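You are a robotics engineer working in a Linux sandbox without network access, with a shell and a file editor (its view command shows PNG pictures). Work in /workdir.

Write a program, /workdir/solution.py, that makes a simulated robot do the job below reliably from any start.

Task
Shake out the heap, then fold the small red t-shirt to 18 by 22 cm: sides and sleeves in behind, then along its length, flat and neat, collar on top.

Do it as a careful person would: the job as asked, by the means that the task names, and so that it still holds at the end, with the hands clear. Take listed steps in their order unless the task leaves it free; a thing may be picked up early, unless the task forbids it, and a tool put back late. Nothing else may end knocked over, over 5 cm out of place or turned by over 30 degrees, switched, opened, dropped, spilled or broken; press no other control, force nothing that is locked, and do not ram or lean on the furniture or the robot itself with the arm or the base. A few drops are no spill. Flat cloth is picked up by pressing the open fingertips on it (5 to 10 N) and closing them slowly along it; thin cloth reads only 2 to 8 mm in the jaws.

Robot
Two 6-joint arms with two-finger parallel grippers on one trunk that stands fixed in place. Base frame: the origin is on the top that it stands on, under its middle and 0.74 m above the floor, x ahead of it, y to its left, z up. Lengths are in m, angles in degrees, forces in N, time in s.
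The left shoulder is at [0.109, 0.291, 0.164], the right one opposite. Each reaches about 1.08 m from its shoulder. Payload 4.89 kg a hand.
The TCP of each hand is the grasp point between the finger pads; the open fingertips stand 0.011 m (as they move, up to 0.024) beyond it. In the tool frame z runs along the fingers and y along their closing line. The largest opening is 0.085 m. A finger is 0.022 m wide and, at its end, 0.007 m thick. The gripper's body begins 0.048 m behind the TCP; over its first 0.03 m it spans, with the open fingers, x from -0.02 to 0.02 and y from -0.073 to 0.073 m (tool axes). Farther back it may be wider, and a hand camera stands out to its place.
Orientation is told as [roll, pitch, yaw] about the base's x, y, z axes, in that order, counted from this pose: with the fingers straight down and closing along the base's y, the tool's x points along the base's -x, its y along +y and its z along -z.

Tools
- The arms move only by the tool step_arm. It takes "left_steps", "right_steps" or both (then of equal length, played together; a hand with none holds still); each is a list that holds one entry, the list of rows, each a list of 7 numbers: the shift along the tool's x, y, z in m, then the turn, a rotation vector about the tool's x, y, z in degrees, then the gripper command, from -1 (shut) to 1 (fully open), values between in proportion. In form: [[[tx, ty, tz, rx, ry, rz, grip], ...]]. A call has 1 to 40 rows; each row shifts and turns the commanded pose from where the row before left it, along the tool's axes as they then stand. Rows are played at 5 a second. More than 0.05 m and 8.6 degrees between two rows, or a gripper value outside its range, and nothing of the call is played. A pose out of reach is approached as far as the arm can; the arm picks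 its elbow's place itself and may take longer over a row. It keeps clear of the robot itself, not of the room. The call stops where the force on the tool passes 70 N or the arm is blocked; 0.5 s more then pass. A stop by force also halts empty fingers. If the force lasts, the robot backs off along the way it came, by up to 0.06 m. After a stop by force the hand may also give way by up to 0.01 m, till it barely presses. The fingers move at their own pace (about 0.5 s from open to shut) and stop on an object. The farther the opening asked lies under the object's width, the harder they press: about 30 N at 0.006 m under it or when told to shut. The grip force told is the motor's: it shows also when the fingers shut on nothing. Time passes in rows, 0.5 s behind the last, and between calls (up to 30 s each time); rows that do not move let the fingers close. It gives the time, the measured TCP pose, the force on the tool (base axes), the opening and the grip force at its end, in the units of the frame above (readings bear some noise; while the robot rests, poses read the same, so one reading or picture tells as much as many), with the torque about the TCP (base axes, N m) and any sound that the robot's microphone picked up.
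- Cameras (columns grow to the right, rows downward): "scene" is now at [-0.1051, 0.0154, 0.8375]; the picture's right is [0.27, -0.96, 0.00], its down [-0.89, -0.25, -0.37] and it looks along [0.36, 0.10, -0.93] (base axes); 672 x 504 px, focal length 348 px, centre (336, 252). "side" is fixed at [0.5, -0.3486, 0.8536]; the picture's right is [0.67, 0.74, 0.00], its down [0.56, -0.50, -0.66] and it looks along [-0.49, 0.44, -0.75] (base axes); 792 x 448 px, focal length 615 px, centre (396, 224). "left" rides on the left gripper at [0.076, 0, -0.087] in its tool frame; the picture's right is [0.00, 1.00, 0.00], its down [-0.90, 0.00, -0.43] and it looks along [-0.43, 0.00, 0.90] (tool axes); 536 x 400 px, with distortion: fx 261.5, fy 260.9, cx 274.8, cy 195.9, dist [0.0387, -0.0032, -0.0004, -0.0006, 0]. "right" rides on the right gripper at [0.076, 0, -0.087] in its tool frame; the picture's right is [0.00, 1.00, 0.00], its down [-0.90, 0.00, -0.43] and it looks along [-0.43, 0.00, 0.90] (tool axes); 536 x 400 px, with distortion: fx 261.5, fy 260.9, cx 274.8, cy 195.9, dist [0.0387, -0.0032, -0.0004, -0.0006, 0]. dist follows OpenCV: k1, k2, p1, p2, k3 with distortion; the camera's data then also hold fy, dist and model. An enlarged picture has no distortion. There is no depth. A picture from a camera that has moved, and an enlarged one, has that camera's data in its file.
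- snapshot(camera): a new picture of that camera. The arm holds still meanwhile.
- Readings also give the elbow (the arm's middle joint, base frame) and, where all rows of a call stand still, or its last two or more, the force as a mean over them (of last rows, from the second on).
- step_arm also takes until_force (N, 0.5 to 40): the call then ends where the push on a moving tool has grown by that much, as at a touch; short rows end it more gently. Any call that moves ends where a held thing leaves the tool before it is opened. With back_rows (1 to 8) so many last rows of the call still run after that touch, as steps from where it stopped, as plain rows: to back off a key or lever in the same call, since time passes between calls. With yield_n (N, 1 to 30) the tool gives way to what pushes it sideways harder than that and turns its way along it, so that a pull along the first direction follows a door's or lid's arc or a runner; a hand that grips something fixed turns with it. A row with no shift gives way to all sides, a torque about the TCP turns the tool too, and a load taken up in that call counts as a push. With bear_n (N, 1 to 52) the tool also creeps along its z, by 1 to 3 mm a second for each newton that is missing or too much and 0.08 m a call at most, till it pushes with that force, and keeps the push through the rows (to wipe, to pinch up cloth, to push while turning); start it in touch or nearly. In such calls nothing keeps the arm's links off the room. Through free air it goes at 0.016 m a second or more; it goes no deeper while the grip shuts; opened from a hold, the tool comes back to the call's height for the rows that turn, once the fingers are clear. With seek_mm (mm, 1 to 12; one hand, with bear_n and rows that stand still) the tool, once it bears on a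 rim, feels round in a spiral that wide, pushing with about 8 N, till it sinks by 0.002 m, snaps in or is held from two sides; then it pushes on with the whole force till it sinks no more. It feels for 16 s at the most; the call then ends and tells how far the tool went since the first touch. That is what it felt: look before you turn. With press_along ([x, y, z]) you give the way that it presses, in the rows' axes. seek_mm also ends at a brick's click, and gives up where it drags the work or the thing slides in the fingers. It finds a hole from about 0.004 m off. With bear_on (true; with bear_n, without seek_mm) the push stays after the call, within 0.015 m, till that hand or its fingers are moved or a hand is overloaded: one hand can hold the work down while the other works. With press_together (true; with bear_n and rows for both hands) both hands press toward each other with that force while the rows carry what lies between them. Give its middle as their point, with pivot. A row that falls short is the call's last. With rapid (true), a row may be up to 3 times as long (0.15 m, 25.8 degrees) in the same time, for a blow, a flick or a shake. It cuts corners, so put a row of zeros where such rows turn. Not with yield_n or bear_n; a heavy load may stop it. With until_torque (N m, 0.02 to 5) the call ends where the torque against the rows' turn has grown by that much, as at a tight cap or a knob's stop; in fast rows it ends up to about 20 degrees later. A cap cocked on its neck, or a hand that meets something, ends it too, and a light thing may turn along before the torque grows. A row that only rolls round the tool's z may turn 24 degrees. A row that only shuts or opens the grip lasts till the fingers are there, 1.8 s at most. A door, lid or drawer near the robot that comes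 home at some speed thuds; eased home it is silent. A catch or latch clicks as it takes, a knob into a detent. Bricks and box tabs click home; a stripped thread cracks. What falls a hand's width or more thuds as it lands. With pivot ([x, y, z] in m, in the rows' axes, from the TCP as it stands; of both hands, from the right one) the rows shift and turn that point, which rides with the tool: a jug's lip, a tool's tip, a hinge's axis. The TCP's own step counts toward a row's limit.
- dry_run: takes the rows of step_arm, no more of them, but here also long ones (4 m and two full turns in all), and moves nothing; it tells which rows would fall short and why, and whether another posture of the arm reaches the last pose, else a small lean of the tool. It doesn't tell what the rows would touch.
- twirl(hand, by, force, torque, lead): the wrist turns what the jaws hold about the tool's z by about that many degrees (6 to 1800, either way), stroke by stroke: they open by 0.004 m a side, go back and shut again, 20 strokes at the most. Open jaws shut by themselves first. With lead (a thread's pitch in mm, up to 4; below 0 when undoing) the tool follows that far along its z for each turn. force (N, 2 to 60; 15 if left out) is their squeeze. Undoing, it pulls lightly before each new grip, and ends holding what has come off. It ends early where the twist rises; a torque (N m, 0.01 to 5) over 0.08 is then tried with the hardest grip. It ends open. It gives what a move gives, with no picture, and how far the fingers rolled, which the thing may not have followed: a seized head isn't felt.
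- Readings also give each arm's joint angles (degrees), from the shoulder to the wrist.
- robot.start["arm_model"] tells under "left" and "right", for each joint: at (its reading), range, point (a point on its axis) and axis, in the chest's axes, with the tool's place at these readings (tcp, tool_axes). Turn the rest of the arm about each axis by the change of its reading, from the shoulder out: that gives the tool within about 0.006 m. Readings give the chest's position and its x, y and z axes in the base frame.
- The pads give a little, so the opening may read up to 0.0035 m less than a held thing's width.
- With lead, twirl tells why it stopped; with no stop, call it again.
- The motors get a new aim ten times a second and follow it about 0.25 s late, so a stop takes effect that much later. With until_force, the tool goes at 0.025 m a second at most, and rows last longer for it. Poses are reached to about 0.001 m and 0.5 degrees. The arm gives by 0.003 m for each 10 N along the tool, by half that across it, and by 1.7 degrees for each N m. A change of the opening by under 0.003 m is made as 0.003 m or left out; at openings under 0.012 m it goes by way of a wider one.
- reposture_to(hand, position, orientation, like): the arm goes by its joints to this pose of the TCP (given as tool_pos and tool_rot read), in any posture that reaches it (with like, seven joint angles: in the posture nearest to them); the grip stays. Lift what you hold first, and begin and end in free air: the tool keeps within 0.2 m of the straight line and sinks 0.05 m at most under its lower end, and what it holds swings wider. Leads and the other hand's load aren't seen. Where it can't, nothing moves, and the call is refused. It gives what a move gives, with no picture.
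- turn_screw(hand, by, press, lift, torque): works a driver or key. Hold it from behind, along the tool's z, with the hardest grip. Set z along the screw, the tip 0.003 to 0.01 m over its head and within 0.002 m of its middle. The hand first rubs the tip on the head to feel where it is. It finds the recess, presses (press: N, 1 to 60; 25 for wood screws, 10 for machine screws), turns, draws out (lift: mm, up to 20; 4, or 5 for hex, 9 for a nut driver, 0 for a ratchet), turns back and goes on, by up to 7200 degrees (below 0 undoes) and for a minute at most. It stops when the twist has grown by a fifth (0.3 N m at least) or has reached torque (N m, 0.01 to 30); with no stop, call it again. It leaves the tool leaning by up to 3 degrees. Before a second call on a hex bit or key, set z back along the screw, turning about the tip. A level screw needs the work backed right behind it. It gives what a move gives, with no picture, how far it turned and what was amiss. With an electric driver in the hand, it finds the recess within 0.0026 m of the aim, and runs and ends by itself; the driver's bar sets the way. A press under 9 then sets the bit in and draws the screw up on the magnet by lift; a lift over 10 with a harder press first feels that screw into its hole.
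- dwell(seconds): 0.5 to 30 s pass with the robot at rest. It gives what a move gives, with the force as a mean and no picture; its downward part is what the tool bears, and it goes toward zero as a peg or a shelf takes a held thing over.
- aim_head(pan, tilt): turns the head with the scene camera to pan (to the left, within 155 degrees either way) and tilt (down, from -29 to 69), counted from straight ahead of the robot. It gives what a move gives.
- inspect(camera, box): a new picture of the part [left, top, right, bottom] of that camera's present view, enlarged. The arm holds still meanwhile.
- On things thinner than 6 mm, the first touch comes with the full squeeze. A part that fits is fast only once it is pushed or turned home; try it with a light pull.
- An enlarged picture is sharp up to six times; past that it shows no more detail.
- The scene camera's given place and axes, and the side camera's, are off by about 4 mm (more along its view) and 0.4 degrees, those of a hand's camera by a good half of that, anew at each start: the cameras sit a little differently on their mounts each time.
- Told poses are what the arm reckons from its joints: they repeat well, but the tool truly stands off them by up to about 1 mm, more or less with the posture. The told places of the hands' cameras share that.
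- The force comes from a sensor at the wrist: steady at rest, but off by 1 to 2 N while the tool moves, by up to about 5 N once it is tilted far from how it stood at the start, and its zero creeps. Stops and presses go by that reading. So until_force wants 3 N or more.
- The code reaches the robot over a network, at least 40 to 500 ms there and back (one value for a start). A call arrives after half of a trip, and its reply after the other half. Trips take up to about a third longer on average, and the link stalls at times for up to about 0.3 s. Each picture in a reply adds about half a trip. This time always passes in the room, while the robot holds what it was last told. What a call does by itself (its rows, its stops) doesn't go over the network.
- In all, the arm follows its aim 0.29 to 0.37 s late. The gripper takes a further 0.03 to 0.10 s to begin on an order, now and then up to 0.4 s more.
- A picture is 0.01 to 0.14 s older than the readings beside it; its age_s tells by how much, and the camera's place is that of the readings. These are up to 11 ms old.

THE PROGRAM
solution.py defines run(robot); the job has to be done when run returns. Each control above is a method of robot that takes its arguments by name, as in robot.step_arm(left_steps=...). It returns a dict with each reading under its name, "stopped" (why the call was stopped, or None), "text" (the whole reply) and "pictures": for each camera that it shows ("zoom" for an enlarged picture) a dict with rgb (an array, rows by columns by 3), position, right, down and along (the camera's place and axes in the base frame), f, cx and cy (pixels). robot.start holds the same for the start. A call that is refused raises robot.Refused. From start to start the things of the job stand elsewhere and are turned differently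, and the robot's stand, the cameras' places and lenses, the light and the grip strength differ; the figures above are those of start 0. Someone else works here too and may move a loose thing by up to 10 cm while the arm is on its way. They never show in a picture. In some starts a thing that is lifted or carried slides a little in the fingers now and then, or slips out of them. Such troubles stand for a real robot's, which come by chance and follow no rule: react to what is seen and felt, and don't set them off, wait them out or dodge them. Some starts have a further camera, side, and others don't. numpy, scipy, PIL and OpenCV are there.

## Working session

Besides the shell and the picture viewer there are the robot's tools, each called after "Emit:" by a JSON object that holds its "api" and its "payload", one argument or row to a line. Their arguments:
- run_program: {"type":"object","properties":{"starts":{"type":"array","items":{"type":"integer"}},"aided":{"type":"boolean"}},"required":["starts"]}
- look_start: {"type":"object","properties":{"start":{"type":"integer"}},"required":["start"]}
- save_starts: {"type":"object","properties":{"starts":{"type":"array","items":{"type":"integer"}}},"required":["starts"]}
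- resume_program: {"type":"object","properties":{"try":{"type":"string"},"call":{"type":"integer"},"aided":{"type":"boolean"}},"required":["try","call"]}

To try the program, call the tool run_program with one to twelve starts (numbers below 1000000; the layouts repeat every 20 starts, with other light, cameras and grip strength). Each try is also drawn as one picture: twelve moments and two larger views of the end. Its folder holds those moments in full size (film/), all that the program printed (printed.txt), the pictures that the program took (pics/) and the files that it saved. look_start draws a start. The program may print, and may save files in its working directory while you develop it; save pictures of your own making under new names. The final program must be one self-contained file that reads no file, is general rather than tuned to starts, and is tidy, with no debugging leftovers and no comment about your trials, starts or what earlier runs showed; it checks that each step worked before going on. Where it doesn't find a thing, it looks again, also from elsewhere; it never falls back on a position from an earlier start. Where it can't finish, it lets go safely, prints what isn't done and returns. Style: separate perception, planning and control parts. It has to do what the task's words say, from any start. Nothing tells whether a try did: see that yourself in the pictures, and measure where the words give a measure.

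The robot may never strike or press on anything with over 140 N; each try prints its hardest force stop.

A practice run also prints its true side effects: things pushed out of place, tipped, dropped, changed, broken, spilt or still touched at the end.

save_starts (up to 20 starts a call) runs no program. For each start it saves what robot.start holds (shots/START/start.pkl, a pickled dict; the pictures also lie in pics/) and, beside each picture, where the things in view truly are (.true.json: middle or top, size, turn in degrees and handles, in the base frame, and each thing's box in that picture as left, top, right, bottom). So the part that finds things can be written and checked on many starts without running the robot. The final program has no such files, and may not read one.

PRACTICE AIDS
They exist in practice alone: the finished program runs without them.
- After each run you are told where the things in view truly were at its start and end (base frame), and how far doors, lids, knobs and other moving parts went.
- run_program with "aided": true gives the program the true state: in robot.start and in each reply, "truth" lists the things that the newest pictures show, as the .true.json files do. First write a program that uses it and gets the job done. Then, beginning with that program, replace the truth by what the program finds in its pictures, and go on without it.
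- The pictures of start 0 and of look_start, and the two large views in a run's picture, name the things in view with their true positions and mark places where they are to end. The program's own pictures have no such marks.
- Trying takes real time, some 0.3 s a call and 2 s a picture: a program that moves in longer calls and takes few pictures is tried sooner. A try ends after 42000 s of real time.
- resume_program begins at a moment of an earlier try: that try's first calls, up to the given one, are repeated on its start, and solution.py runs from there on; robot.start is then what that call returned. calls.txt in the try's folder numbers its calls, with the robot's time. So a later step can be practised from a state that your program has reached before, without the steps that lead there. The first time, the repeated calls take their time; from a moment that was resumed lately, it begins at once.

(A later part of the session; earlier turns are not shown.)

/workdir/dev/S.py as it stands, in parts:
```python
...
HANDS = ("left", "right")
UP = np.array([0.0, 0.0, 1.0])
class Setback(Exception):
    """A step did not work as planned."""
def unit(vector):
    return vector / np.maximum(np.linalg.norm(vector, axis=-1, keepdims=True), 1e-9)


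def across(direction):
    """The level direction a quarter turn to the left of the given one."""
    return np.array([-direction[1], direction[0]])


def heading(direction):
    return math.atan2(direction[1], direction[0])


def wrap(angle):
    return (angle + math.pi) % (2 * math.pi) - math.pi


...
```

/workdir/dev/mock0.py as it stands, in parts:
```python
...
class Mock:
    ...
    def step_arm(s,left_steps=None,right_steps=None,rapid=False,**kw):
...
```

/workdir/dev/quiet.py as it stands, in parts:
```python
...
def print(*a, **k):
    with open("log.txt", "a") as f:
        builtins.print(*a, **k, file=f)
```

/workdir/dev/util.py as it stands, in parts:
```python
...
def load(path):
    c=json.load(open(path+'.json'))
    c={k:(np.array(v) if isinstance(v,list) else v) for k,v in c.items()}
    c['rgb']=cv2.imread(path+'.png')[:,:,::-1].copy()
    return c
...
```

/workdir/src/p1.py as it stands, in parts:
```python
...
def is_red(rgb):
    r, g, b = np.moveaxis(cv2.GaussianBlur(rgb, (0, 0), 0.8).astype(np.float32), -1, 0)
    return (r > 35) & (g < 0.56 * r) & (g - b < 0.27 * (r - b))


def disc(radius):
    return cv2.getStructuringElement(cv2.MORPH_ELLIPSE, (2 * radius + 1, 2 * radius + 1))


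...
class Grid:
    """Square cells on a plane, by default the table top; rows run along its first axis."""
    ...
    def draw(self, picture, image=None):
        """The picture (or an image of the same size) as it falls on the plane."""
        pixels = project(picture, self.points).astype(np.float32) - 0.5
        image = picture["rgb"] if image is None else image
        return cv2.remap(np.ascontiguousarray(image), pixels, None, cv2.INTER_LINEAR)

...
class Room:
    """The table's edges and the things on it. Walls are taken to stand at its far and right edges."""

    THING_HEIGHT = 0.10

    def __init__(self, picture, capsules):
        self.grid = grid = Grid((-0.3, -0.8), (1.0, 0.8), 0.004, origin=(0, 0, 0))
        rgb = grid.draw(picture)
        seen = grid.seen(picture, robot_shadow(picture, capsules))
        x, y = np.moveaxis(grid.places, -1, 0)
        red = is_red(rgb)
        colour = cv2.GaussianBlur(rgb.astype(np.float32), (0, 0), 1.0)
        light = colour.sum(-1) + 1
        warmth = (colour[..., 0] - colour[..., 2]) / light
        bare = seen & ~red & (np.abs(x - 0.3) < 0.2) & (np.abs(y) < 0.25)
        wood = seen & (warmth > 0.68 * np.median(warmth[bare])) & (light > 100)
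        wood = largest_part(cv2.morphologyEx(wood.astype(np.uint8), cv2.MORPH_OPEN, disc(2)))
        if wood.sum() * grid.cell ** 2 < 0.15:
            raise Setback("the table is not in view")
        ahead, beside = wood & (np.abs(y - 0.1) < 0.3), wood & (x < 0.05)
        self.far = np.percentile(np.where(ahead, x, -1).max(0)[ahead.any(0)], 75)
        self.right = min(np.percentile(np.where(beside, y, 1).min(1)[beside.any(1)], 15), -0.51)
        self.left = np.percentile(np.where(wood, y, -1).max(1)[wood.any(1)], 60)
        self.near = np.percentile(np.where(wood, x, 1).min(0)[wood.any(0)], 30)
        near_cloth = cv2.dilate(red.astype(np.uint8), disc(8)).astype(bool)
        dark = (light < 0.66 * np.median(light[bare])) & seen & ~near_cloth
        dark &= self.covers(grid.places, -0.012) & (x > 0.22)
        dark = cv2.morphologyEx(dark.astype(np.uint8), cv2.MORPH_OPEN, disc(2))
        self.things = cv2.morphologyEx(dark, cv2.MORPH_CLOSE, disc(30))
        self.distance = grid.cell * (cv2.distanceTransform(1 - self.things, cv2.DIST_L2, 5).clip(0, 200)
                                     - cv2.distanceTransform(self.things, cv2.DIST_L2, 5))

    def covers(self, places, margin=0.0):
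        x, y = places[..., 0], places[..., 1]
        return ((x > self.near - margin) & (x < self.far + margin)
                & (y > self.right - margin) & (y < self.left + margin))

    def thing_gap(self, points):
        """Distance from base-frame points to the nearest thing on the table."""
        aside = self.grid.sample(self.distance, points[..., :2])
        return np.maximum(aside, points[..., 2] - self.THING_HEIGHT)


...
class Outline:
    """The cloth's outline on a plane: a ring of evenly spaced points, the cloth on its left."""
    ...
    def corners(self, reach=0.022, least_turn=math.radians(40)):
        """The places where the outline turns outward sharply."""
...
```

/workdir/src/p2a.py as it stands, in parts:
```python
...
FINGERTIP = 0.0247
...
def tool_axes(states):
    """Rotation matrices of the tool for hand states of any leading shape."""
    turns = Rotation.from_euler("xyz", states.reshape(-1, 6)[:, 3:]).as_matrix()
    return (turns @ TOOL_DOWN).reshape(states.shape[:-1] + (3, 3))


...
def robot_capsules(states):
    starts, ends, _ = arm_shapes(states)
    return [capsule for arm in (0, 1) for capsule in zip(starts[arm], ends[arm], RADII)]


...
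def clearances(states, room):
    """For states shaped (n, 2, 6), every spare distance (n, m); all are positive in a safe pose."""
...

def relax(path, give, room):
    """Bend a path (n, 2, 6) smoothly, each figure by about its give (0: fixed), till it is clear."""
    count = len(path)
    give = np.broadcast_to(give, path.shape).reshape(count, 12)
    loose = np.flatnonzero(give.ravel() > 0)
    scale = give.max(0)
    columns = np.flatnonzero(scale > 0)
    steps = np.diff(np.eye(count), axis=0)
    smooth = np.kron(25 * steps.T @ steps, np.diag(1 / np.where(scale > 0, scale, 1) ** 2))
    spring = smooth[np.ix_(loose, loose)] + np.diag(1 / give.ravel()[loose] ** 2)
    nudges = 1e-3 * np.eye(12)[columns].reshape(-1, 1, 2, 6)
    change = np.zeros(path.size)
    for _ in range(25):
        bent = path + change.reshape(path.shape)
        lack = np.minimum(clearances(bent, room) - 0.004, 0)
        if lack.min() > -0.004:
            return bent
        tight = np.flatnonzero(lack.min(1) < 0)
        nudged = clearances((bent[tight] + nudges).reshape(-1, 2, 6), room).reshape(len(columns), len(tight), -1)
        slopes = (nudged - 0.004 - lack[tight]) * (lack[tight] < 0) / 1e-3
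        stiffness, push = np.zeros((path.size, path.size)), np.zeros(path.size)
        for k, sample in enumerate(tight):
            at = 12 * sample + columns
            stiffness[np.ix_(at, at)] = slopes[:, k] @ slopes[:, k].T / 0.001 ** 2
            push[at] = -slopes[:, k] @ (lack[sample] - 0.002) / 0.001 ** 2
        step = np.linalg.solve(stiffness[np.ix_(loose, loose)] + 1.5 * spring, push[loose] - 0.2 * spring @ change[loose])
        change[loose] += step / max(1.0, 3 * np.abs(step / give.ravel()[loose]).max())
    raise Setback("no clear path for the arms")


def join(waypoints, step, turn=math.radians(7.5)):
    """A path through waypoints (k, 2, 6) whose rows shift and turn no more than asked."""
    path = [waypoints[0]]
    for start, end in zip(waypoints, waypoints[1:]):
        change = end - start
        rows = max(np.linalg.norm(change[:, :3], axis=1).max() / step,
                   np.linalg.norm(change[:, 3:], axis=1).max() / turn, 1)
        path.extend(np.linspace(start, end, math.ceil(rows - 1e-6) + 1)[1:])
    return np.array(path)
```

View /workdir/dev/v.jpg

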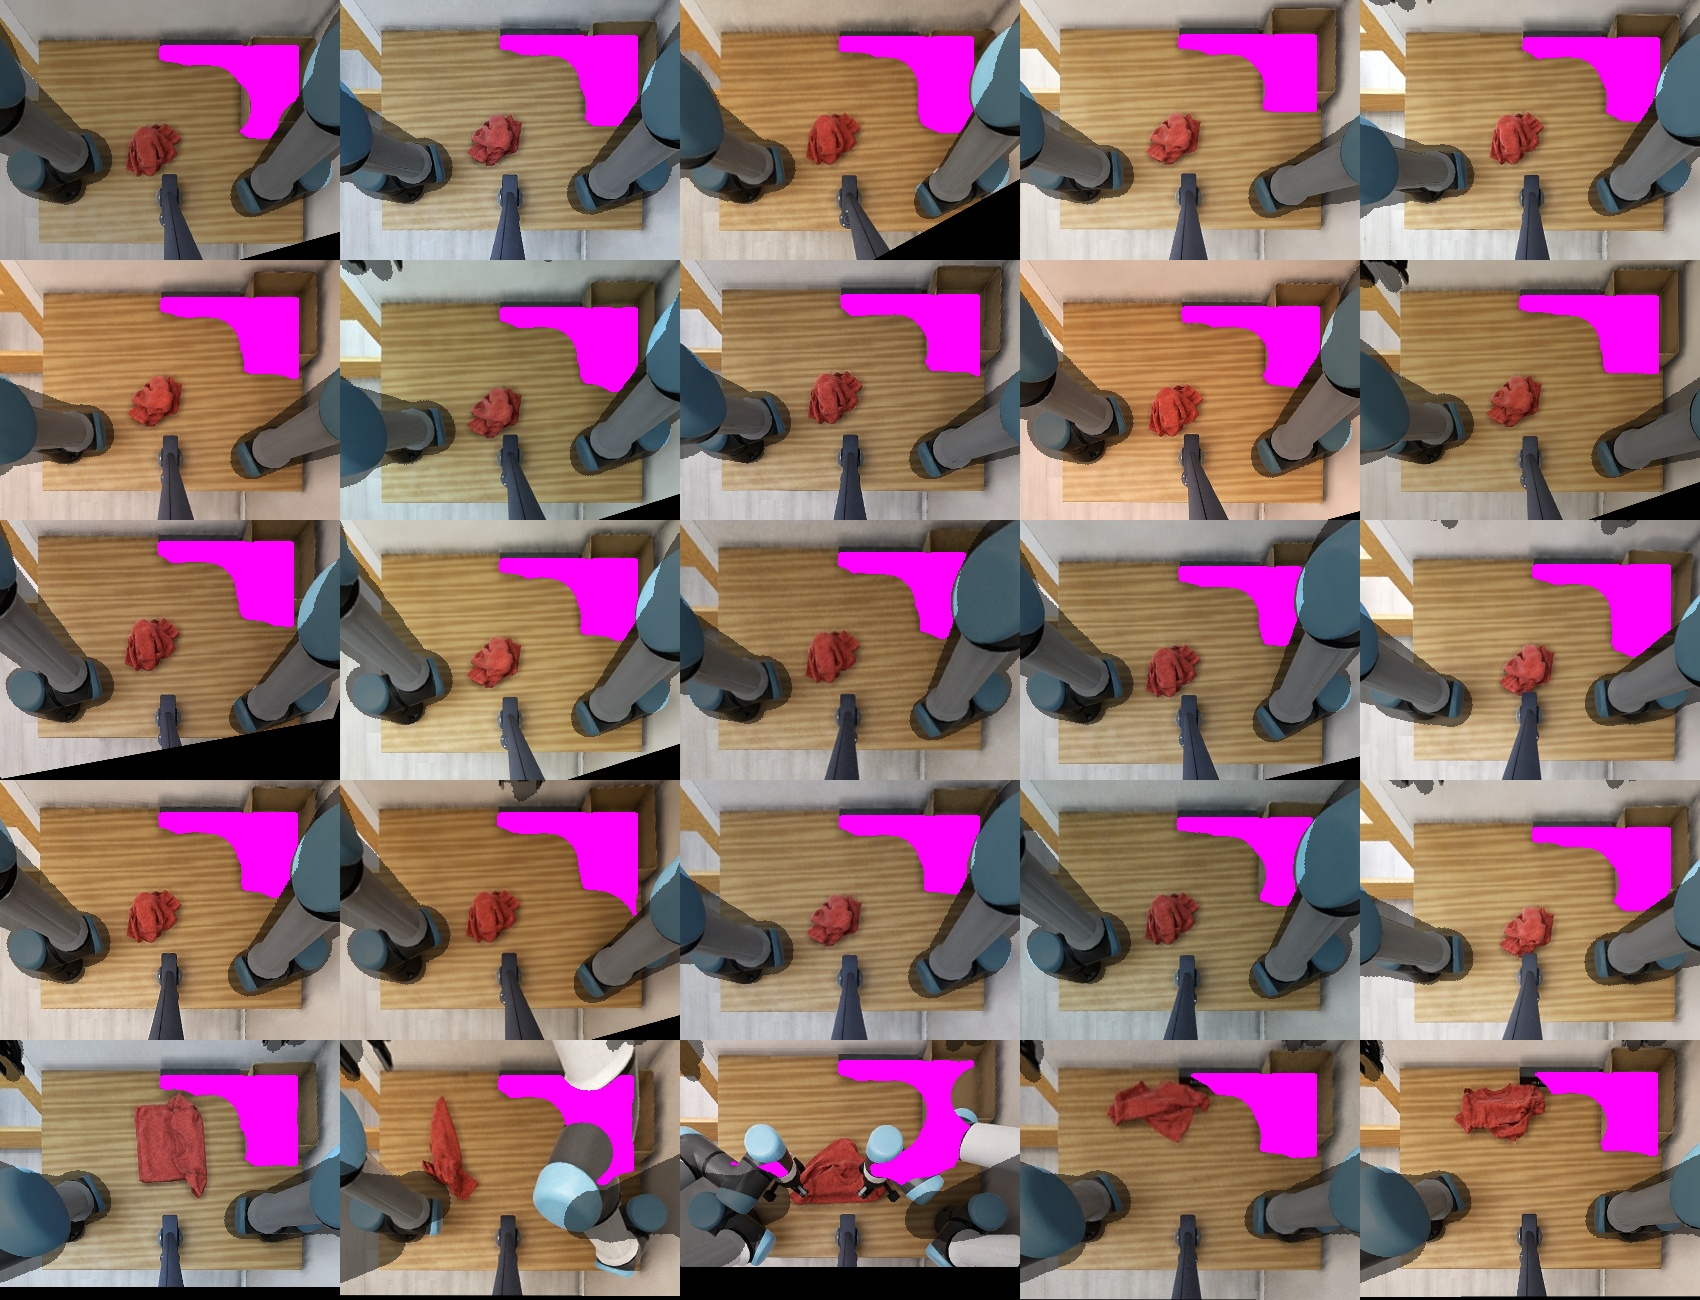

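```bash
cd /workdir; python3 - <<'E'
s=open('src/p1.py').read()
s=s.replace('''        self.left = np.percentile(np.where(wood, y, -1).max(1)[wood.any(1)], 60)
        self.near = np.percentile(np.where(wood, x, 1).min(0)[wood.any(0)], 30)
''','')
s=s.replace('''        dark &= self.covers(grid.places, -0.012) & (x > 0.22)
''','''        dark &= (x > 0.22) & (x < self.far - 0.012) & (y > self.right + 0.012) & (y < 0.42)
''')
s=s.replace("cv2.MORPH_CLOSE, disc(30))","cv2.MORPH_CLOSE, disc(7))")
a=s.index('    def covers'); b=s.index('    def thing_gap')
s=s[:a]+s[b:]
s=s.replace('''"""The table's edges and the things on it. Walls are taken to stand at its far and right edges."""''','''"""The table's far and right edges, where walls are taken to stand, and the things on it."""''')
s+='''

def shirt_on_table(picture, room):
    grid = Grid((0.0, room.right), (room.far + 0.02, 0.52), 0.0015)
    return Outline(grid, grid.draw(picture, is_red(picture["rgb"]).astype(np.uint8) * 255) > 127)


def shirt_in_air(picture, state):
    """The outline of the cloth hanging between the hands, as (distance to the left, height)."""
    middle = state[:, :2].mean(0)
    leftward = unit(state[0, :2] - state[1, :2])
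    grid = Grid((-0.35, 0.0), (0.35, state[:, 2].mean() + 0.02), 0.0015,
                origin=np.r_[middle, 0], axes=(np.r_[leftward, 0], UP))
    return Outline(grid, grid.draw(picture, is_red(picture["rgb"]).astype(np.uint8) * 255) > 127)
'''
open('src/p1.py','w').write(s)
s=open('src/p2a.py').read()
a=s.index('def relax'); b=s.index('def join')
s=s[:a]+'''def relax(path, give, room):
    """Bend a path smoothly, each figure by about its give (0: fixed), till the arms are clear."""
    count = len(path)
    give = np.broadcast_to(give, path.shape).reshape(count, 12)
    loose = np.flatnonzero(give.ravel() > 0)
    scale = give.max(0)
    columns = np.flatnonzero(scale > 0)
    steps = np.diff(np.eye(count), axis=0)
    smooth = np.kron(12 * steps.T @ steps, np.diag(1 / np.where(scale > 0, scale, 1) ** 2))
    spring = smooth[np.ix_(loose, loose)] + np.diag(1 / give.ravel()[loose] ** 2)
    nudges = 1e-3 * np.eye(12)[columns].reshape(-1, 1, 2, 6)
    # A tight pose that the arms are in already only has to be left.
    given = np.minimum(clearances(path[:1], room) - 0.004, 0) * (not give[0].any())
    wanted = 0.004 + given * np.clip(1.2 - np.arange(count) / 5, 0, 1)[:, None]
    change = np.zeros(path.size)
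    for _ in range(30):
        bent = path + change.reshape(path.shape)
        lack = np.minimum(clearances(bent, room) - wanted, 0)
        if lack.min() > -0.004:
            return bent
        tight = np.flatnonzero(lack.min(1) < 0)
        nudged = clearances((bent[tight] + nudges).reshape(-1, 2, 6), room).reshape(len(columns), len(tight), -1)
        slopes = (nudged - wanted[tight] - lack[tight]) * (lack[tight] < 0) / 1e-3
        stiffness, push = np.zeros((path.size, path.size)), np.zeros(path.size)
        for k, row in enumerate(tight):
            at = 12 * row + columns
            stiffness[np.ix_(at, at)] = slopes[:, k] @ slopes[:, k].T / 0.001 ** 2
            push[at] = -slopes[:, k] @ lack[row] / 0.001 ** 2
        step = np.linalg.solve(stiffness[np.ix_(loose, loose)] + spring,
                               push[loose] - 0.15 * spring @ change[loose])
        change[loose] += step / max(1.0, 2 * np.abs(step / give.ravel()[loose]).max())
    raise Setback("no clear path for the arms")


'''+s[b:]
open('src/p2a.py','w').write(s)
E
cat > src/p2b.py <<'E'


# --------------------------------------------------------------------------
# Planning: grips and moves with the cloth
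# --------------------------------------------------------------------------

Grip = namedtuple("Grip", "place closing")

PARK = np.array([[0.45, 0.41, 0.22], [0.45, -0.30, 0.22]])
HANG = np.array([0.40, 0.05, 0.52])
HOVER = 0.09
LEAN = np.array([0.0, 0.0, 0.0, 0.4, 0.4, 0.2])
ROAM = np.array([0.06, 0.06, 0.03, 0.4, 0.4, 0.3])


def raised(state, height):
    return state + np.r_[0, 0, height, 0, 0, 0]


def bar_angle(state):
    """How far the line from the right hand to the left is turned from the base's y."""
    return wrap(heading(state[0, :2] - state[1, :2]) - math.pi / 2)


def hand_span(state):
    return np.linalg.norm(state[0, :2] - state[1, :2])


def bar_pose(state, middle, angle):
    """Upright hands as far apart as now and turned along with the line between them."""
    half = hand_span(state) / 2 * np.array([-math.sin(angle), math.cos(angle), 0])
    pose = np.zeros((2, 6))
    pose[:, :3] = middle + half, middle - half
    pose[:, 5] = state[:, 5] + angle - bar_angle(state)
    return pose


def bar_path(state, stations, step):
    """A path of both hands through stations (x, y, z, angle), keeping their span."""
    marks = [np.r_[state[:, :3].mean(0), bar_angle(state)]]
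    for station in stations:
        change = station - marks[-1]
        rows = max((np.linalg.norm(change[:3]) + abs(change[3]) * hand_span(state) / 2) / step,
                   abs(change[3]) / 0.11, 1)
        marks.extend(np.linspace(marks[-1], station, math.ceil(rows) + 1)[1:])
    path = np.array([bar_pose(state, mark[:3], mark[3]) for mark in marks])
    fading = np.clip(1 - np.arange(len(path)) / 6, 0, 1)[:, None, None]
    return path + fading * (state - path[0])


def held_from_start(path, give):
    give = np.broadcast_to(give, path.shape).copy()
    give[0] = 0
    return give


def travel_path(state, goal, room, back_off=0.0):
    """A clear path for empty hands, which first back off along their fingers."""
    backed = state.copy()
    backed[:, :3] -= back_off * tool_axes(state)[:, :, 2]
    first = join([state, backed], 0.02) if back_off else state[None]
    path = np.concatenate([first, join([backed, raised(goal, 0.03), goal], 0.04)[1:]])
    give = held_from_start(path, ROAM)
    give[:len(first), :, :3] = 0
    give[-1] = 0
    return relax(path, give, room)


def park_pose(state, room):
    pose = np.column_stack([PARK, np.zeros((2, 2)), state[:, 5].clip(-1.6, 1.6)])
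    return relax(pose[None], ROAM, room)[0]


def plan_pinch(grips, carry, room):
    """Choose hands and turns for two grips. Gives the hover, the pinch and the carrying path.

    carry maps the pinching pose to the path that follows it.
    """
    options = []
    for pair, flips in itertools.product((grips, grips[::-1]), itertools.product((0, math.pi), repeat=2)):
        pinch = np.array([[*grip.place, 0, 0, 0, wrap(grip.closing - math.pi / 2 + flip)]
                          for grip, flip in zip(pair, flips)])
        if abs(bar_angle(pinch)) < 2.1:
            path = np.concatenate([[raised(pinch, HOVER), raised(pinch, HOVER / 2)], carry(pinch)])
            lack = -np.minimum(clearances(path, room), 0).sum(1)
            cost = lack.mean() + lack[2] + 0.01 * np.abs(path[:, :, 5]).mean() + 0.02 * abs(bar_angle(pinch))
            options.append((cost, path))
    for _, path in sorted(options, key=lambda option: option[0])[:4]:
        give = np.broadcast_to(LEAN, path.shape).copy()
        give[2, :, 3:] = 0, 0.15, 0.08
        try:
            path = relax(path, give, room)
        except Setback:
            continue
        if np.abs(path[2, :, 4]).max() < 0.55:
            return path[0], path[2], path[3:]
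    raise Setback("the hands cannot reach the places to pinch")


def lift_path(pinch):
    start = np.r_[pinch[:, :2].mean(0), 0.05, bar_angle(pinch)]
    return bar_path(pinch, [start, np.r_[HANG, 0]], 0.04)


def stretch_path(state, span):
    half = (span - hand_span(state)) / 2 * np.r_[unit(state[0, :3] - state[1, :3]), 0, 0, 0]
    return join([state, state + [half, -half]], 0.005)


def shake_path(state, slack):
    """Quick strokes up and down, with the cloth just short of taut."""
    eased = stretch_path(state, hand_span(state) - slack)[-1]
    return np.array([raised(eased, 0.05 * way) for way in (0, 1, 1, -1, -1, 1, 1, -1, -1, 0)])


def lay_path(state, end, way, angle, length, room):
    """Let the cloth's lowest edge touch the table, then draw it out along a way to the hands' end."""
    drag = 0.03
    start = end - way * (length + drag)
    stations = [np.r_[start - 0.01 * way, length + 0.04, angle], np.r_[end - drag * way, 0.03, angle],
                np.r_[end, 0.012, angle]]
    path = bar_path(state, np.array(stations), 0.035)
    give = held_from_start(path, LEAN)
    give[1:, :, :2] = 0.004
    return relax(path, give, room)


def fold_path(pinch, line, inward, tilt, end_height, arch=0.85):
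    """Arcs that carry both grips over a fold line, the hands tipping to point back at it."""
    reach = (line - pinch[:, :2]) @ inward
    rows = math.ceil(max(math.pi * reach.max() / 0.03, 10))
    path = np.repeat(pinch[None], rows + 1, 0)
    for row, share in zip(path, np.linspace(0, 1, rows + 1)):
        row[:, :2] += (reach * (1 - math.cos(math.pi * share)))[:, None] * inward
        row[:, 2] = arch * reach * math.sin(math.pi * share) + end_height * min(1, 4 * share)
        tip = Rotation.from_rotvec(tilt * share * np.r_[across(inward), 0])
        turned = (tip * Rotation.from_euler("xyz", pinch[:, 3:])).as_euler("xyz")
        row[:, 3:] += wrap(turned - row[:, 3:])
    return path
E
cat > src/p3.py <<'E'


# --------------------------------------------------------------------------
# Control
# --------------------------------------------------------------------------

OPEN_WIDTH = 0.085
COMPLIANCE = np.array([0.00015, 0.00015, 0.0003])


class Arms:
    """Plays paths on the robot and keeps track of where the hands were told to be."""

    def __init__(self, robot):
        self.robot = robot
        self.state = np.zeros((2, 6))
        self.opening = OPEN_WIDTH
        self.take(robot.start)

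    def take(self, reply):
        """Take in a reply's readings. Gives how far the hands are from where they were sent."""
        self.widths = np.array([reply[hand + "_grip_width"] for hand in HANDS])
        self.forces = np.array([reply[hand + "_contact_force"] for hand in HANDS])
        read = np.array([[*reply[hand + "_tool_pos"], *np.radians(reply[hand + "_tool_rot"])] for hand in HANDS])
        read[:, :3] += FINGERTIP * tool_axes(read)[:, :, 2] - COMPLIANCE * self.forces
        off = np.column_stack([read[:, :3] - self.state[:, :3], wrap(read[:, 3:] - self.state[:, 3:])])
        # The told orientation is truer than a reading under load, unless the hand was stopped.
        off[np.abs(off[:, 3:]).max(1) < 0.025, 3:] = 0
        self.state = self.state + off
        return np.linalg.norm(off[:, :3], axis=1).max()

    def play(self, path, openings=None, **options):
        """Move along a path. Gives whether a touch that was asked for ended it."""
        openings = np.broadcast_to(self.opening if openings is None else openings, len(path))
        share = 3 if options.get("rapid") else 1
        rows, state = [], self.state
        for goal, opening in zip(path, openings):
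            rows += [(pose, opening) for pose in join([state, goal], 0.046 * share, 0.14 * share, True)[1:]]
            state = goal
        for first in range(0, len(rows), 40):
            poses, gaps = map(np.array, zip(*rows[first:first + 40]))
            reply = self.robot.step_arm(**self.steps(poses, gaps), **options)
            self.state, self.opening = poses[-1], gaps[-1]
            missed = self.take(reply)
            if reply["stopped"]:
                if "until_force" in options and "as much as was asked" in reply["stopped"]:
                    return True
                raise Setback(reply["stopped"])
            if missed > 0.03:
                raise Setback("a hand fell short of its path")
        return False

    def steps(self, poses, openings):
        """The rows of step_arm for both hands: shifts and turns along the tool's own axes."""
        poses = np.concatenate([self.state[None], poses])
        axes = tool_axes(poses)
        tcp = poses[..., :3] - FINGERTIP * axes[..., 2]
        steps = {}
        for arm, hand in enumerate(HANDS):
            back = axes[:-1, arm].transpose(0, 2, 1)
            shifts = np.einsum("nij,nj->ni", back, np.diff(tcp[:, arm], axis=0))
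            turns = Rotation.from_matrix(back @ axes[1:, arm]).as_rotvec(degrees=True)
            grips = np.clip(2 * openings / OPEN_WIDTH - 1, -1, 1)
            steps[hand + "_steps"] = [np.column_stack([shifts, turns, grips]).tolist()]
        return steps
E
python3 - <<'E'
s=open('/workdir/src/p2a.py').read()
a=s.index('def join')
s=s[:a]+'''def join(waypoints, step, turn=0.12):
    """A path through waypoints whose rows shift and turn no more than asked."""
    path = [waypoints[0]]
    for start, end in zip(waypoints, waypoints[1:]):
        change = end - start
        angles = Rotation.from_matrix(tool_axes(start).transpose(0, 2, 1) @ tool_axes(end)).magnitude()
        angles = np.maximum(angles, np.abs(change[:, 5]))
        rows = max((np.linalg.norm(change[:, :3], axis=1) + FINGERTIP * angles).max() / step, angles.max() / turn, 1)
        path.extend(np.linspace(start, end, math.ceil(rows - 1e-6) + 1)[1:])
    return np.array(path)
'''
open('/workdir/src/p2a.py','w').write(s)
s=open('/workdir/src/p3.py').read()
s=s.replace("join([state, goal], 0.046 * share, 0.14 * share, True)","join([state, goal], 0.049 * share, 0.144 * share)")
open('/workdir/src/p3.py','w').write(s)
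E
cat src/p0.py src/p1.py src/p2a.py src/p2b.py src/p3.py > dev/S.py
cat > /tmp/t3.py <<'E'
import sys,pickle,time; sys.path.insert(0,'/workdir/dev')
from S import *
np.set_printoptions(precision=2,suppress=True,linewidth=200)
def st_of(s):
    st=np.array([np.r_[s[h+'_tool_pos'],np.radians(s[h+'_tool_rot'])] for h in HANDS]); st[:,:3]+=FINGERTIP*tool_axes(st)[:,:,2]; return st
def info(name,f):
    t=time.time()
    try:
        p=f(); print('  ',name,'rows',len(p),'maxlean',np.degrees(np.abs(p[:,:,3:5]).max(0).ravel()).round(),'end',np.degrees(p[-1,:,3:]).round().ravel(),p[-1,:,:3].ravel(),'%.2fs'%(time.time()-t)); return p
    except Setback as e: print('  ',name,'FAIL',e,'%.2fs'%(time.time()-t))
for i in map(int,sys.argv[1:]):
    s=pickle.load(open(f'/workdir/shots/{i}/start.pkl','rb')); st=st_of(s)
    room=Room(s['pictures']['scene'],robot_capsules(st)); print(i,room.far,room.right)
    park=park_pose(st,room); info('park',lambda:travel_path(st,park,room))
    o=shirt_on_table(s['pictures']['scene'],room); cs=o.corners()
    a,b=max(itertools.combinations(cs,2),key=lambda p:np.linalg.norm(p[0].place-p[1].place))
    grips=[Grip(c.place-0.015*c.outward,heading(across(c.outward))) for c in (a,b)]
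    t=time.time(); hov,pin,path=plan_pinch(grips,lift_path,room); print('   pinch',pin[:,:2].ravel(),np.degrees(pin[:,3:]).round().ravel(),'%.2fs'%(time.time()-t))
    info('to hover',lambda:travel_path(park,hov,room)); info('lift',lambda:path)
    h=stretch_path(path[-1],0.44)[-1]; print('   stretch',clearances(stretch_path(path[-1],0.56),room).min())
    p=info('layB',lambda:lay_path(h,np.array([room.far-0.13,0.04]),np.array([1.,0]),0,0.29,room))
    if p is not None: info('park',lambda:travel_path(p[-1],park_pose(p[-1],room),room,0.05))
    xh=room.far-0.13-0.29
    for cl in (math.pi/2,0):
        grips=[Grip(np.array([xh+0.012,0.04+sg*0.135]),cl) for sg in (1,-1)]
        hov,pin,path=plan_pinch(grips,lift_path,room); print('   pinch',pin[:,:2].ravel(),np.degrees(pin[:,3:]).round().ravel())
        info('lift',lambda:path)
        for ang in (1,-1):
            p=info('layC%d'%ang,lambda:lay_path(path[-1],np.array([room.far-0.27,-0.16]),np.array([0,-1.]),ang*math.pi/2,0.42,room))
            if p is not None: info('  park',lambda:travel_path(p[-1],park_pose(p[-1],room),room,0.05))
E
python3 /tmp/t3.py 0 1 14 10
```

```text
0 0.6320000000000008 -0.5319999999999998
   park rows 9 maxlean [0. 0. 0. 0.] end [0. 0. 0. 0. 0. 0.] [ 0.45  0.41  0.22  0.45 -0.3   0.22] 0.00s
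   pinch [ 0.13  0.16  0.24 -0.03] [  0.   0. -57.   0.   0.  87.] 0.01s
   to hover rows 15 maxlean [0. 0. 1. 1.] end [  0.   0. -57.   0.   0.  87.] [ 0.13  0.16  0.09  0.24 -0.03  0.09] 0.01s
   lift rows 17 maxlean [0. 0. 0. 0.] end [  0.   0. -89.   0.   0.  55.] [ 0.4   0.16  0.52  0.4  -0.06  0.52] 0.00s
   stretch 0.03203302729783608
   layB rows 24 maxlean [ 1.  2. 24.  7.] end [ -0.   0. -89.  -9.  -7.  28.] [ 0.5   0.26  0.01  0.5  -0.18  0.01] 0.05s
   park rows 12 maxlean [0. 0. 9. 7.] end [  0.   0. -89.   0.   0.  28.] [ 0.45  0.41  0.22  0.45 -0.3   0.22] 0.00s
   pinch [ 0.22  0.18  0.22 -0.1 ] [0. 0. 0. 0. 2. 0.]
   lift rows 15 maxlean [0. 0. 6. 8.] end [ 0.  0.  0. -1.  1.  0.] [ 0.4   0.18  0.52  0.4  -0.09  0.52] 0.00s
   layC1 rows 35 maxlean [ 6.  2. 21. 25.] end [ -6.   2.  90. -19.  -0.  92.] [ 0.23 -0.16  0.01  0.49 -0.16  0.01] 0.06s
     park rows 22 maxlean [ 7.  3. 19.  0.] end [ 0.  0. 90.  0.  0. 92.] [ 0.45  0.41  0.22  0.45 -0.3   0.22] 0.01s
   layC-1 rows 35 maxlean [20.  0.  3. 12.] end [ 19.  -0. -90.   0.   0. -90.] [ 0.49 -0.16  0.01  0.23 -0.16  0.01] 0.05s
     park rows 21 maxlean [19.  8. 10.  8.] end [  0.   0. -90.   0.   0. -90.] [ 0.45  0.41  0.22  0.45 -0.3   0.22] 0.02s
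   pinch [ 0.22  0.18  0.22 -0.1 ] [  0.   0. -90.   0.  -2. -90.]
   lift rows 15 maxlean [0. 0. 8. 7.] end [  0.   0. -90.  -1.  -1. -90.] [ 0.4   0.18  0.52  0.4  -0.09  0.52] 0.00s
   layC1 FAIL no clear path for the arms 0.23s
   layC-1 rows 35 maxlean [25.  9. 53. 16.] end [   5.    6. -183.  -32.   -8. -165.] [ 0.49 -0.16  0.01  0.23 -0.16  0.01] 0.17s
     park rows 21 maxlean [ 5.  6. 32. 19.] end [  0.   0. -92.   0.   0. -92.] [ 0.45  0.41  0.22  0.45 -0.3   0.22] 0.01s
1 0.6720000000000008 -0.5279999999999998
   park rows 8 maxlean [0. 0. 0. 0.] end [ 0.  0. -0.  0.  0.  0.] [ 0.45  0.41  0.22  0.45 -0.3   0.22] 0.00s
   pinch [ 0.19  0.15  0.3  -0.03] [  0.   0.  89.   0.   0. -56.] 0.01s
   to hover rows 16 maxlean [0. 0. 0. 0.] end [  0.   0.  89.   0.   0. -56.] [ 0.19  0.15  0.09  0.3  -0.03  0.09] 0.00s
   lift rows 16 maxlean [0. 0. 0. 0.] end [  0.   0.  58.   0.   0. -87.] [ 0.4   0.16  0.52  0.4  -0.06  0.52] 0.00s
   stretch 0.010721026671892127
   layB rows 23 maxlean [ 0.  0. 15. 16.] end [  0.   0.  58.  12. -14. -50.] [ 0.54  0.26  0.01  0.54 -0.18  0.01] 0.09s
   park rows 12 maxlean [ 0.  0. 12. 14.] end [  0.   0.  58.   0.   0. -50.] [ 0.45  0.41  0.22  0.45 -0.3   0.22] 0.00s
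   pinch [ 0.26  0.18  0.26 -0.1 ] [ 0.  0.  0.  0.  0. -0.]
   lift rows 15 maxlean [0. 0. 3. 4.] end [ 0.  0.  0. -0.  0.  0.] [ 0.4   0.18  0.52  0.4  -0.09  0.52] 0.00s
   layC1 rows 35 maxlean [ 6.  3. 21. 28.] end [ -6.   3.  90. -19.  -2.  92.] [ 0.27 -0.16  0.01  0.53 -0.16  0.01] 0.07s
     park rows 21 maxlean [ 6.  3. 19.  3.] end [ 0.  0. 90.  0.  0. 92.] [ 0.45  0.41  0.22  0.45 -0.3   0.22] 0.01s
   layC-1 rows 35 maxlean [20.  0.  4. 14.] end [ 19.   0. -90.  -0.   0. -90.] [ 0.53 -0.16  0.01  0.27 -0.16  0.01] 0.06s
     park rows 21 maxlean [19.  1.  3.  4.] end [  0.   0. -90.   0.   0. -90.] [ 0.45  0.41  0.22  0.45 -0.3   0.22] 0.02s
   pinch [ 0.26  0.18  0.26 -0.1 ] [  0.   0. -90.   0.  -0. -90.]
   lift rows 15 maxlean [0. 0. 4. 3.] end [  0.   0. -90.  -0.  -0. -90.] [ 0.4   0.18  0.52  0.4  -0.09  0.52] 0.00s
   layC1 rows 35 maxlean [ 0.  0. 27. 17.] end [ 0.  0.  0.  2. -6. -6.] [ 0.27 -0.16  0.01  0.54 -0.16  0.01] 0.03s
     park rows 21 maxlean [0. 0. 2. 6.] end [ 0.  0.  0.  0.  0. -6.] [ 0.45  0.41  0.22  0.45 -0.3   0.22] 0.00s
   layC-1 rows 35 maxlean [40. 26. 57. 11.] end [  -5.    5. -186.  -32.   -1. -167.] [ 0.54 -0.16  0.01  0.27 -0.16  0.01] 0.23s
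     park rows 22 maxlean [ 5.  5. 32.  1.] end [  0.   0. -92.   0.   0. -92.] [ 0.45  0.41  0.22  0.45 -0.3   0.22] 0.01s
14 0.6360000000000008 -0.5799999999999998
   park rows 8 maxlean [0. 0. 0. 0.] end [ 0.  0.  0.  0.  0. -0.] [ 0.45  0.41  0.22  0.45 -0.3   0.22] 0.00s
   pinch [ 0.15  0.1   0.26 -0.08] [  0.   0.  91.   0.   0. -57.] 0.01s
   to hover rows 16 maxlean [0. 0. 0. 0.] end [  0.   0.  91.   0.   0. -57.] [ 0.15  0.1   0.09  0.26 -0.08  0.09] 0.00s
   lift rows 17 maxlean [0. 0. 0. 0.] end [  0.   0.  60.   0.   0. -88.] [ 0.4   0.16  0.52  0.4  -0.06  0.52] 0.00s
   stretch 0.009462807790011678
   layB rows 24 maxlean [ 1.  1. 16. 17.] end [  0.  -0.  60.  16. -17. -50.] [ 0.51  0.26  0.01  0.51 -0.18  0.01] 0.08s
   park rows 12 maxlean [ 0.  0. 16. 17.] end [  0.   0.  60.   0.   0. -50.] [ 0.45  0.41  0.22  0.45 -0.3   0.22] 0.00s
   pinch [ 0.23  0.18  0.23 -0.1 ] [0. 0. 0. 0. 0. 0.]
   lift rows 15 maxlean [0. 0. 0. 0.] end [0. 0. 0. 0. 0. 0.] [ 0.4   0.18  0.52  0.4  -0.09  0.52] 0.00s
   layC1 rows 35 maxlean [ 1. 11. 24. 25.] end [ -0.  11.  90. -22.  -4.  88.] [ 0.23 -0.16  0.01  0.5  -0.16  0.01] 0.07s
     park rows 21 maxlean [ 0. 11. 22.  4.] end [ 0.  0. 90.  0.  0. 88.] [ 0.45  0.41  0.22  0.45 -0.3   0.22] 0.00s
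   layC-1 rows 35 maxlean [23. 16.  3. 12.] end [ 22. -16. -90.   0.   0. -90.] [ 0.49 -0.16  0.01  0.23 -0.16  0.01] 0.05s
     park rows 21 maxlean [22. 16.  0.  0.] end [  0.   0. -90.   0.   0. -90.] [ 0.45  0.41  0.22  0.45 -0.3   0.22] 0.01s
   pinch [ 0.23  0.18  0.23 -0.1 ] [  0.   0. -90.   0.   0. -90.]
   lift rows 15 maxlean [0. 0. 0. 0.] end [  0.   0. -90.   0.   0. -90.] [ 0.4   0.18  0.52  0.4  -0.09  0.52] 0.00s
   layC1 rows 35 maxlean [ 0.  0. 25. 15.] end [ 0.  0.  0.  9. -6. -1.] [ 0.23 -0.16  0.01  0.5  -0.16  0.01] 0.06s
     park rows 21 maxlean [0. 0. 9. 6.] end [ 0.  0.  0.  0.  0. -1.] [ 0.45  0.41  0.22  0.45 -0.3   0.22] 0.00s
   layC-1 rows 35 maxlean [27. 13. 56. 14.] end [  -7.    6. -186.  -33.   -7. -166.] [ 0.5  -0.16  0.01  0.23 -0.16  0.01] 0.17s
     park rows 22 maxlean [ 7.  6. 33.  7.] end [  0.   0. -92.   0.   0. -92.] [ 0.45  0.41  0.22  0.45 -0.3   0.22] 0.01s
10 0.7280000000000009 -0.51
   park rows 9 maxlean [0. 0. 0. 0.] end [0. 0. 0. 0. 0. 0.] [ 0.45  0.41  0.22  0.45 -0.3   0.22] 0.00s
   pinch [ 0.23  0.16  0.34 -0.02] [  0.   0. -58.   0.   0.  84.] 0.01s
   to hover rows 15 maxlean [0. 0. 0. 0.] end [  0.   0. -58.   0.   0.  84.] [ 0.23  0.16  0.09  0.34 -0.02  0.09] 0.00s
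   lift rows 16 maxlean [0. 0. 0. 0.] end [  0.   0. -90.   0.   0.  52.] [ 0.4   0.16  0.52  0.4  -0.06  0.52] 0.00s
   stretch 0.010033269625633615
   layB rows 22 maxlean [ 0.  0. 25.  6.] end [  0.   0. -90. -14.  -6.  19.] [ 0.6   0.26  0.01  0.6  -0.18  0.01] 0.04s
   park rows 13 maxlean [ 0.  0. 14.  6.] end [  0.   0. -90.   0.   0.  19.] [ 0.45  0.41  0.22  0.45 -0.3   0.22] 0.00s
   pinch [ 0.32  0.18  0.32 -0.1 ] [ 0.  0.  0.  0.  0. -0.]
   lift rows 14 maxlean [0. 0. 4. 6.] end [ 0.  0.  0. -0.  1.  0.] [ 0.4   0.18  0.52  0.4  -0.09  0.52] 0.00s
   layC1 rows 35 maxlean [ 7. 16. 23. 32.] end [ -7.  16.  91. -23. -14.  44.] [ 0.32 -0.16  0.01  0.61 -0.16  0.01] 0.21s
     park rows 21 maxlean [ 8. 16. 23. 14.] end [ 0.  0. 91.  0.  0. 44.] [ 0.45  0.41  0.22  0.45 -0.3   0.22] 0.01s
   layC-1 rows 35 maxlean [30.  5.  7. 15.] end [ 29.  -3. -96.   0.   0. -90.] [ 0.6  -0.16  0.01  0.32 -0.16  0.01] 0.12s
     park rows 21 maxlean [29.  8.  7. 12.] end [  0.   0. -92.   0.   0. -90.] [ 0.45  0.41  0.22  0.45 -0.3   0.22] 0.01s
   pinch [ 0.32  0.18  0.32 -0.1 ] [  0.   0. -90.   0.   0. -90.]
   lift rows 14 maxlean [0. 0. 6. 4.] end [  0.   0. -90.  -1.  -0. -90.] [ 0.4   0.18  0.52  0.4  -0.09  0.52] 0.00s
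   layC1 FAIL no clear path for the arms 0.27s
   layC-1 FAIL no clear path for the arms 0.36s
```

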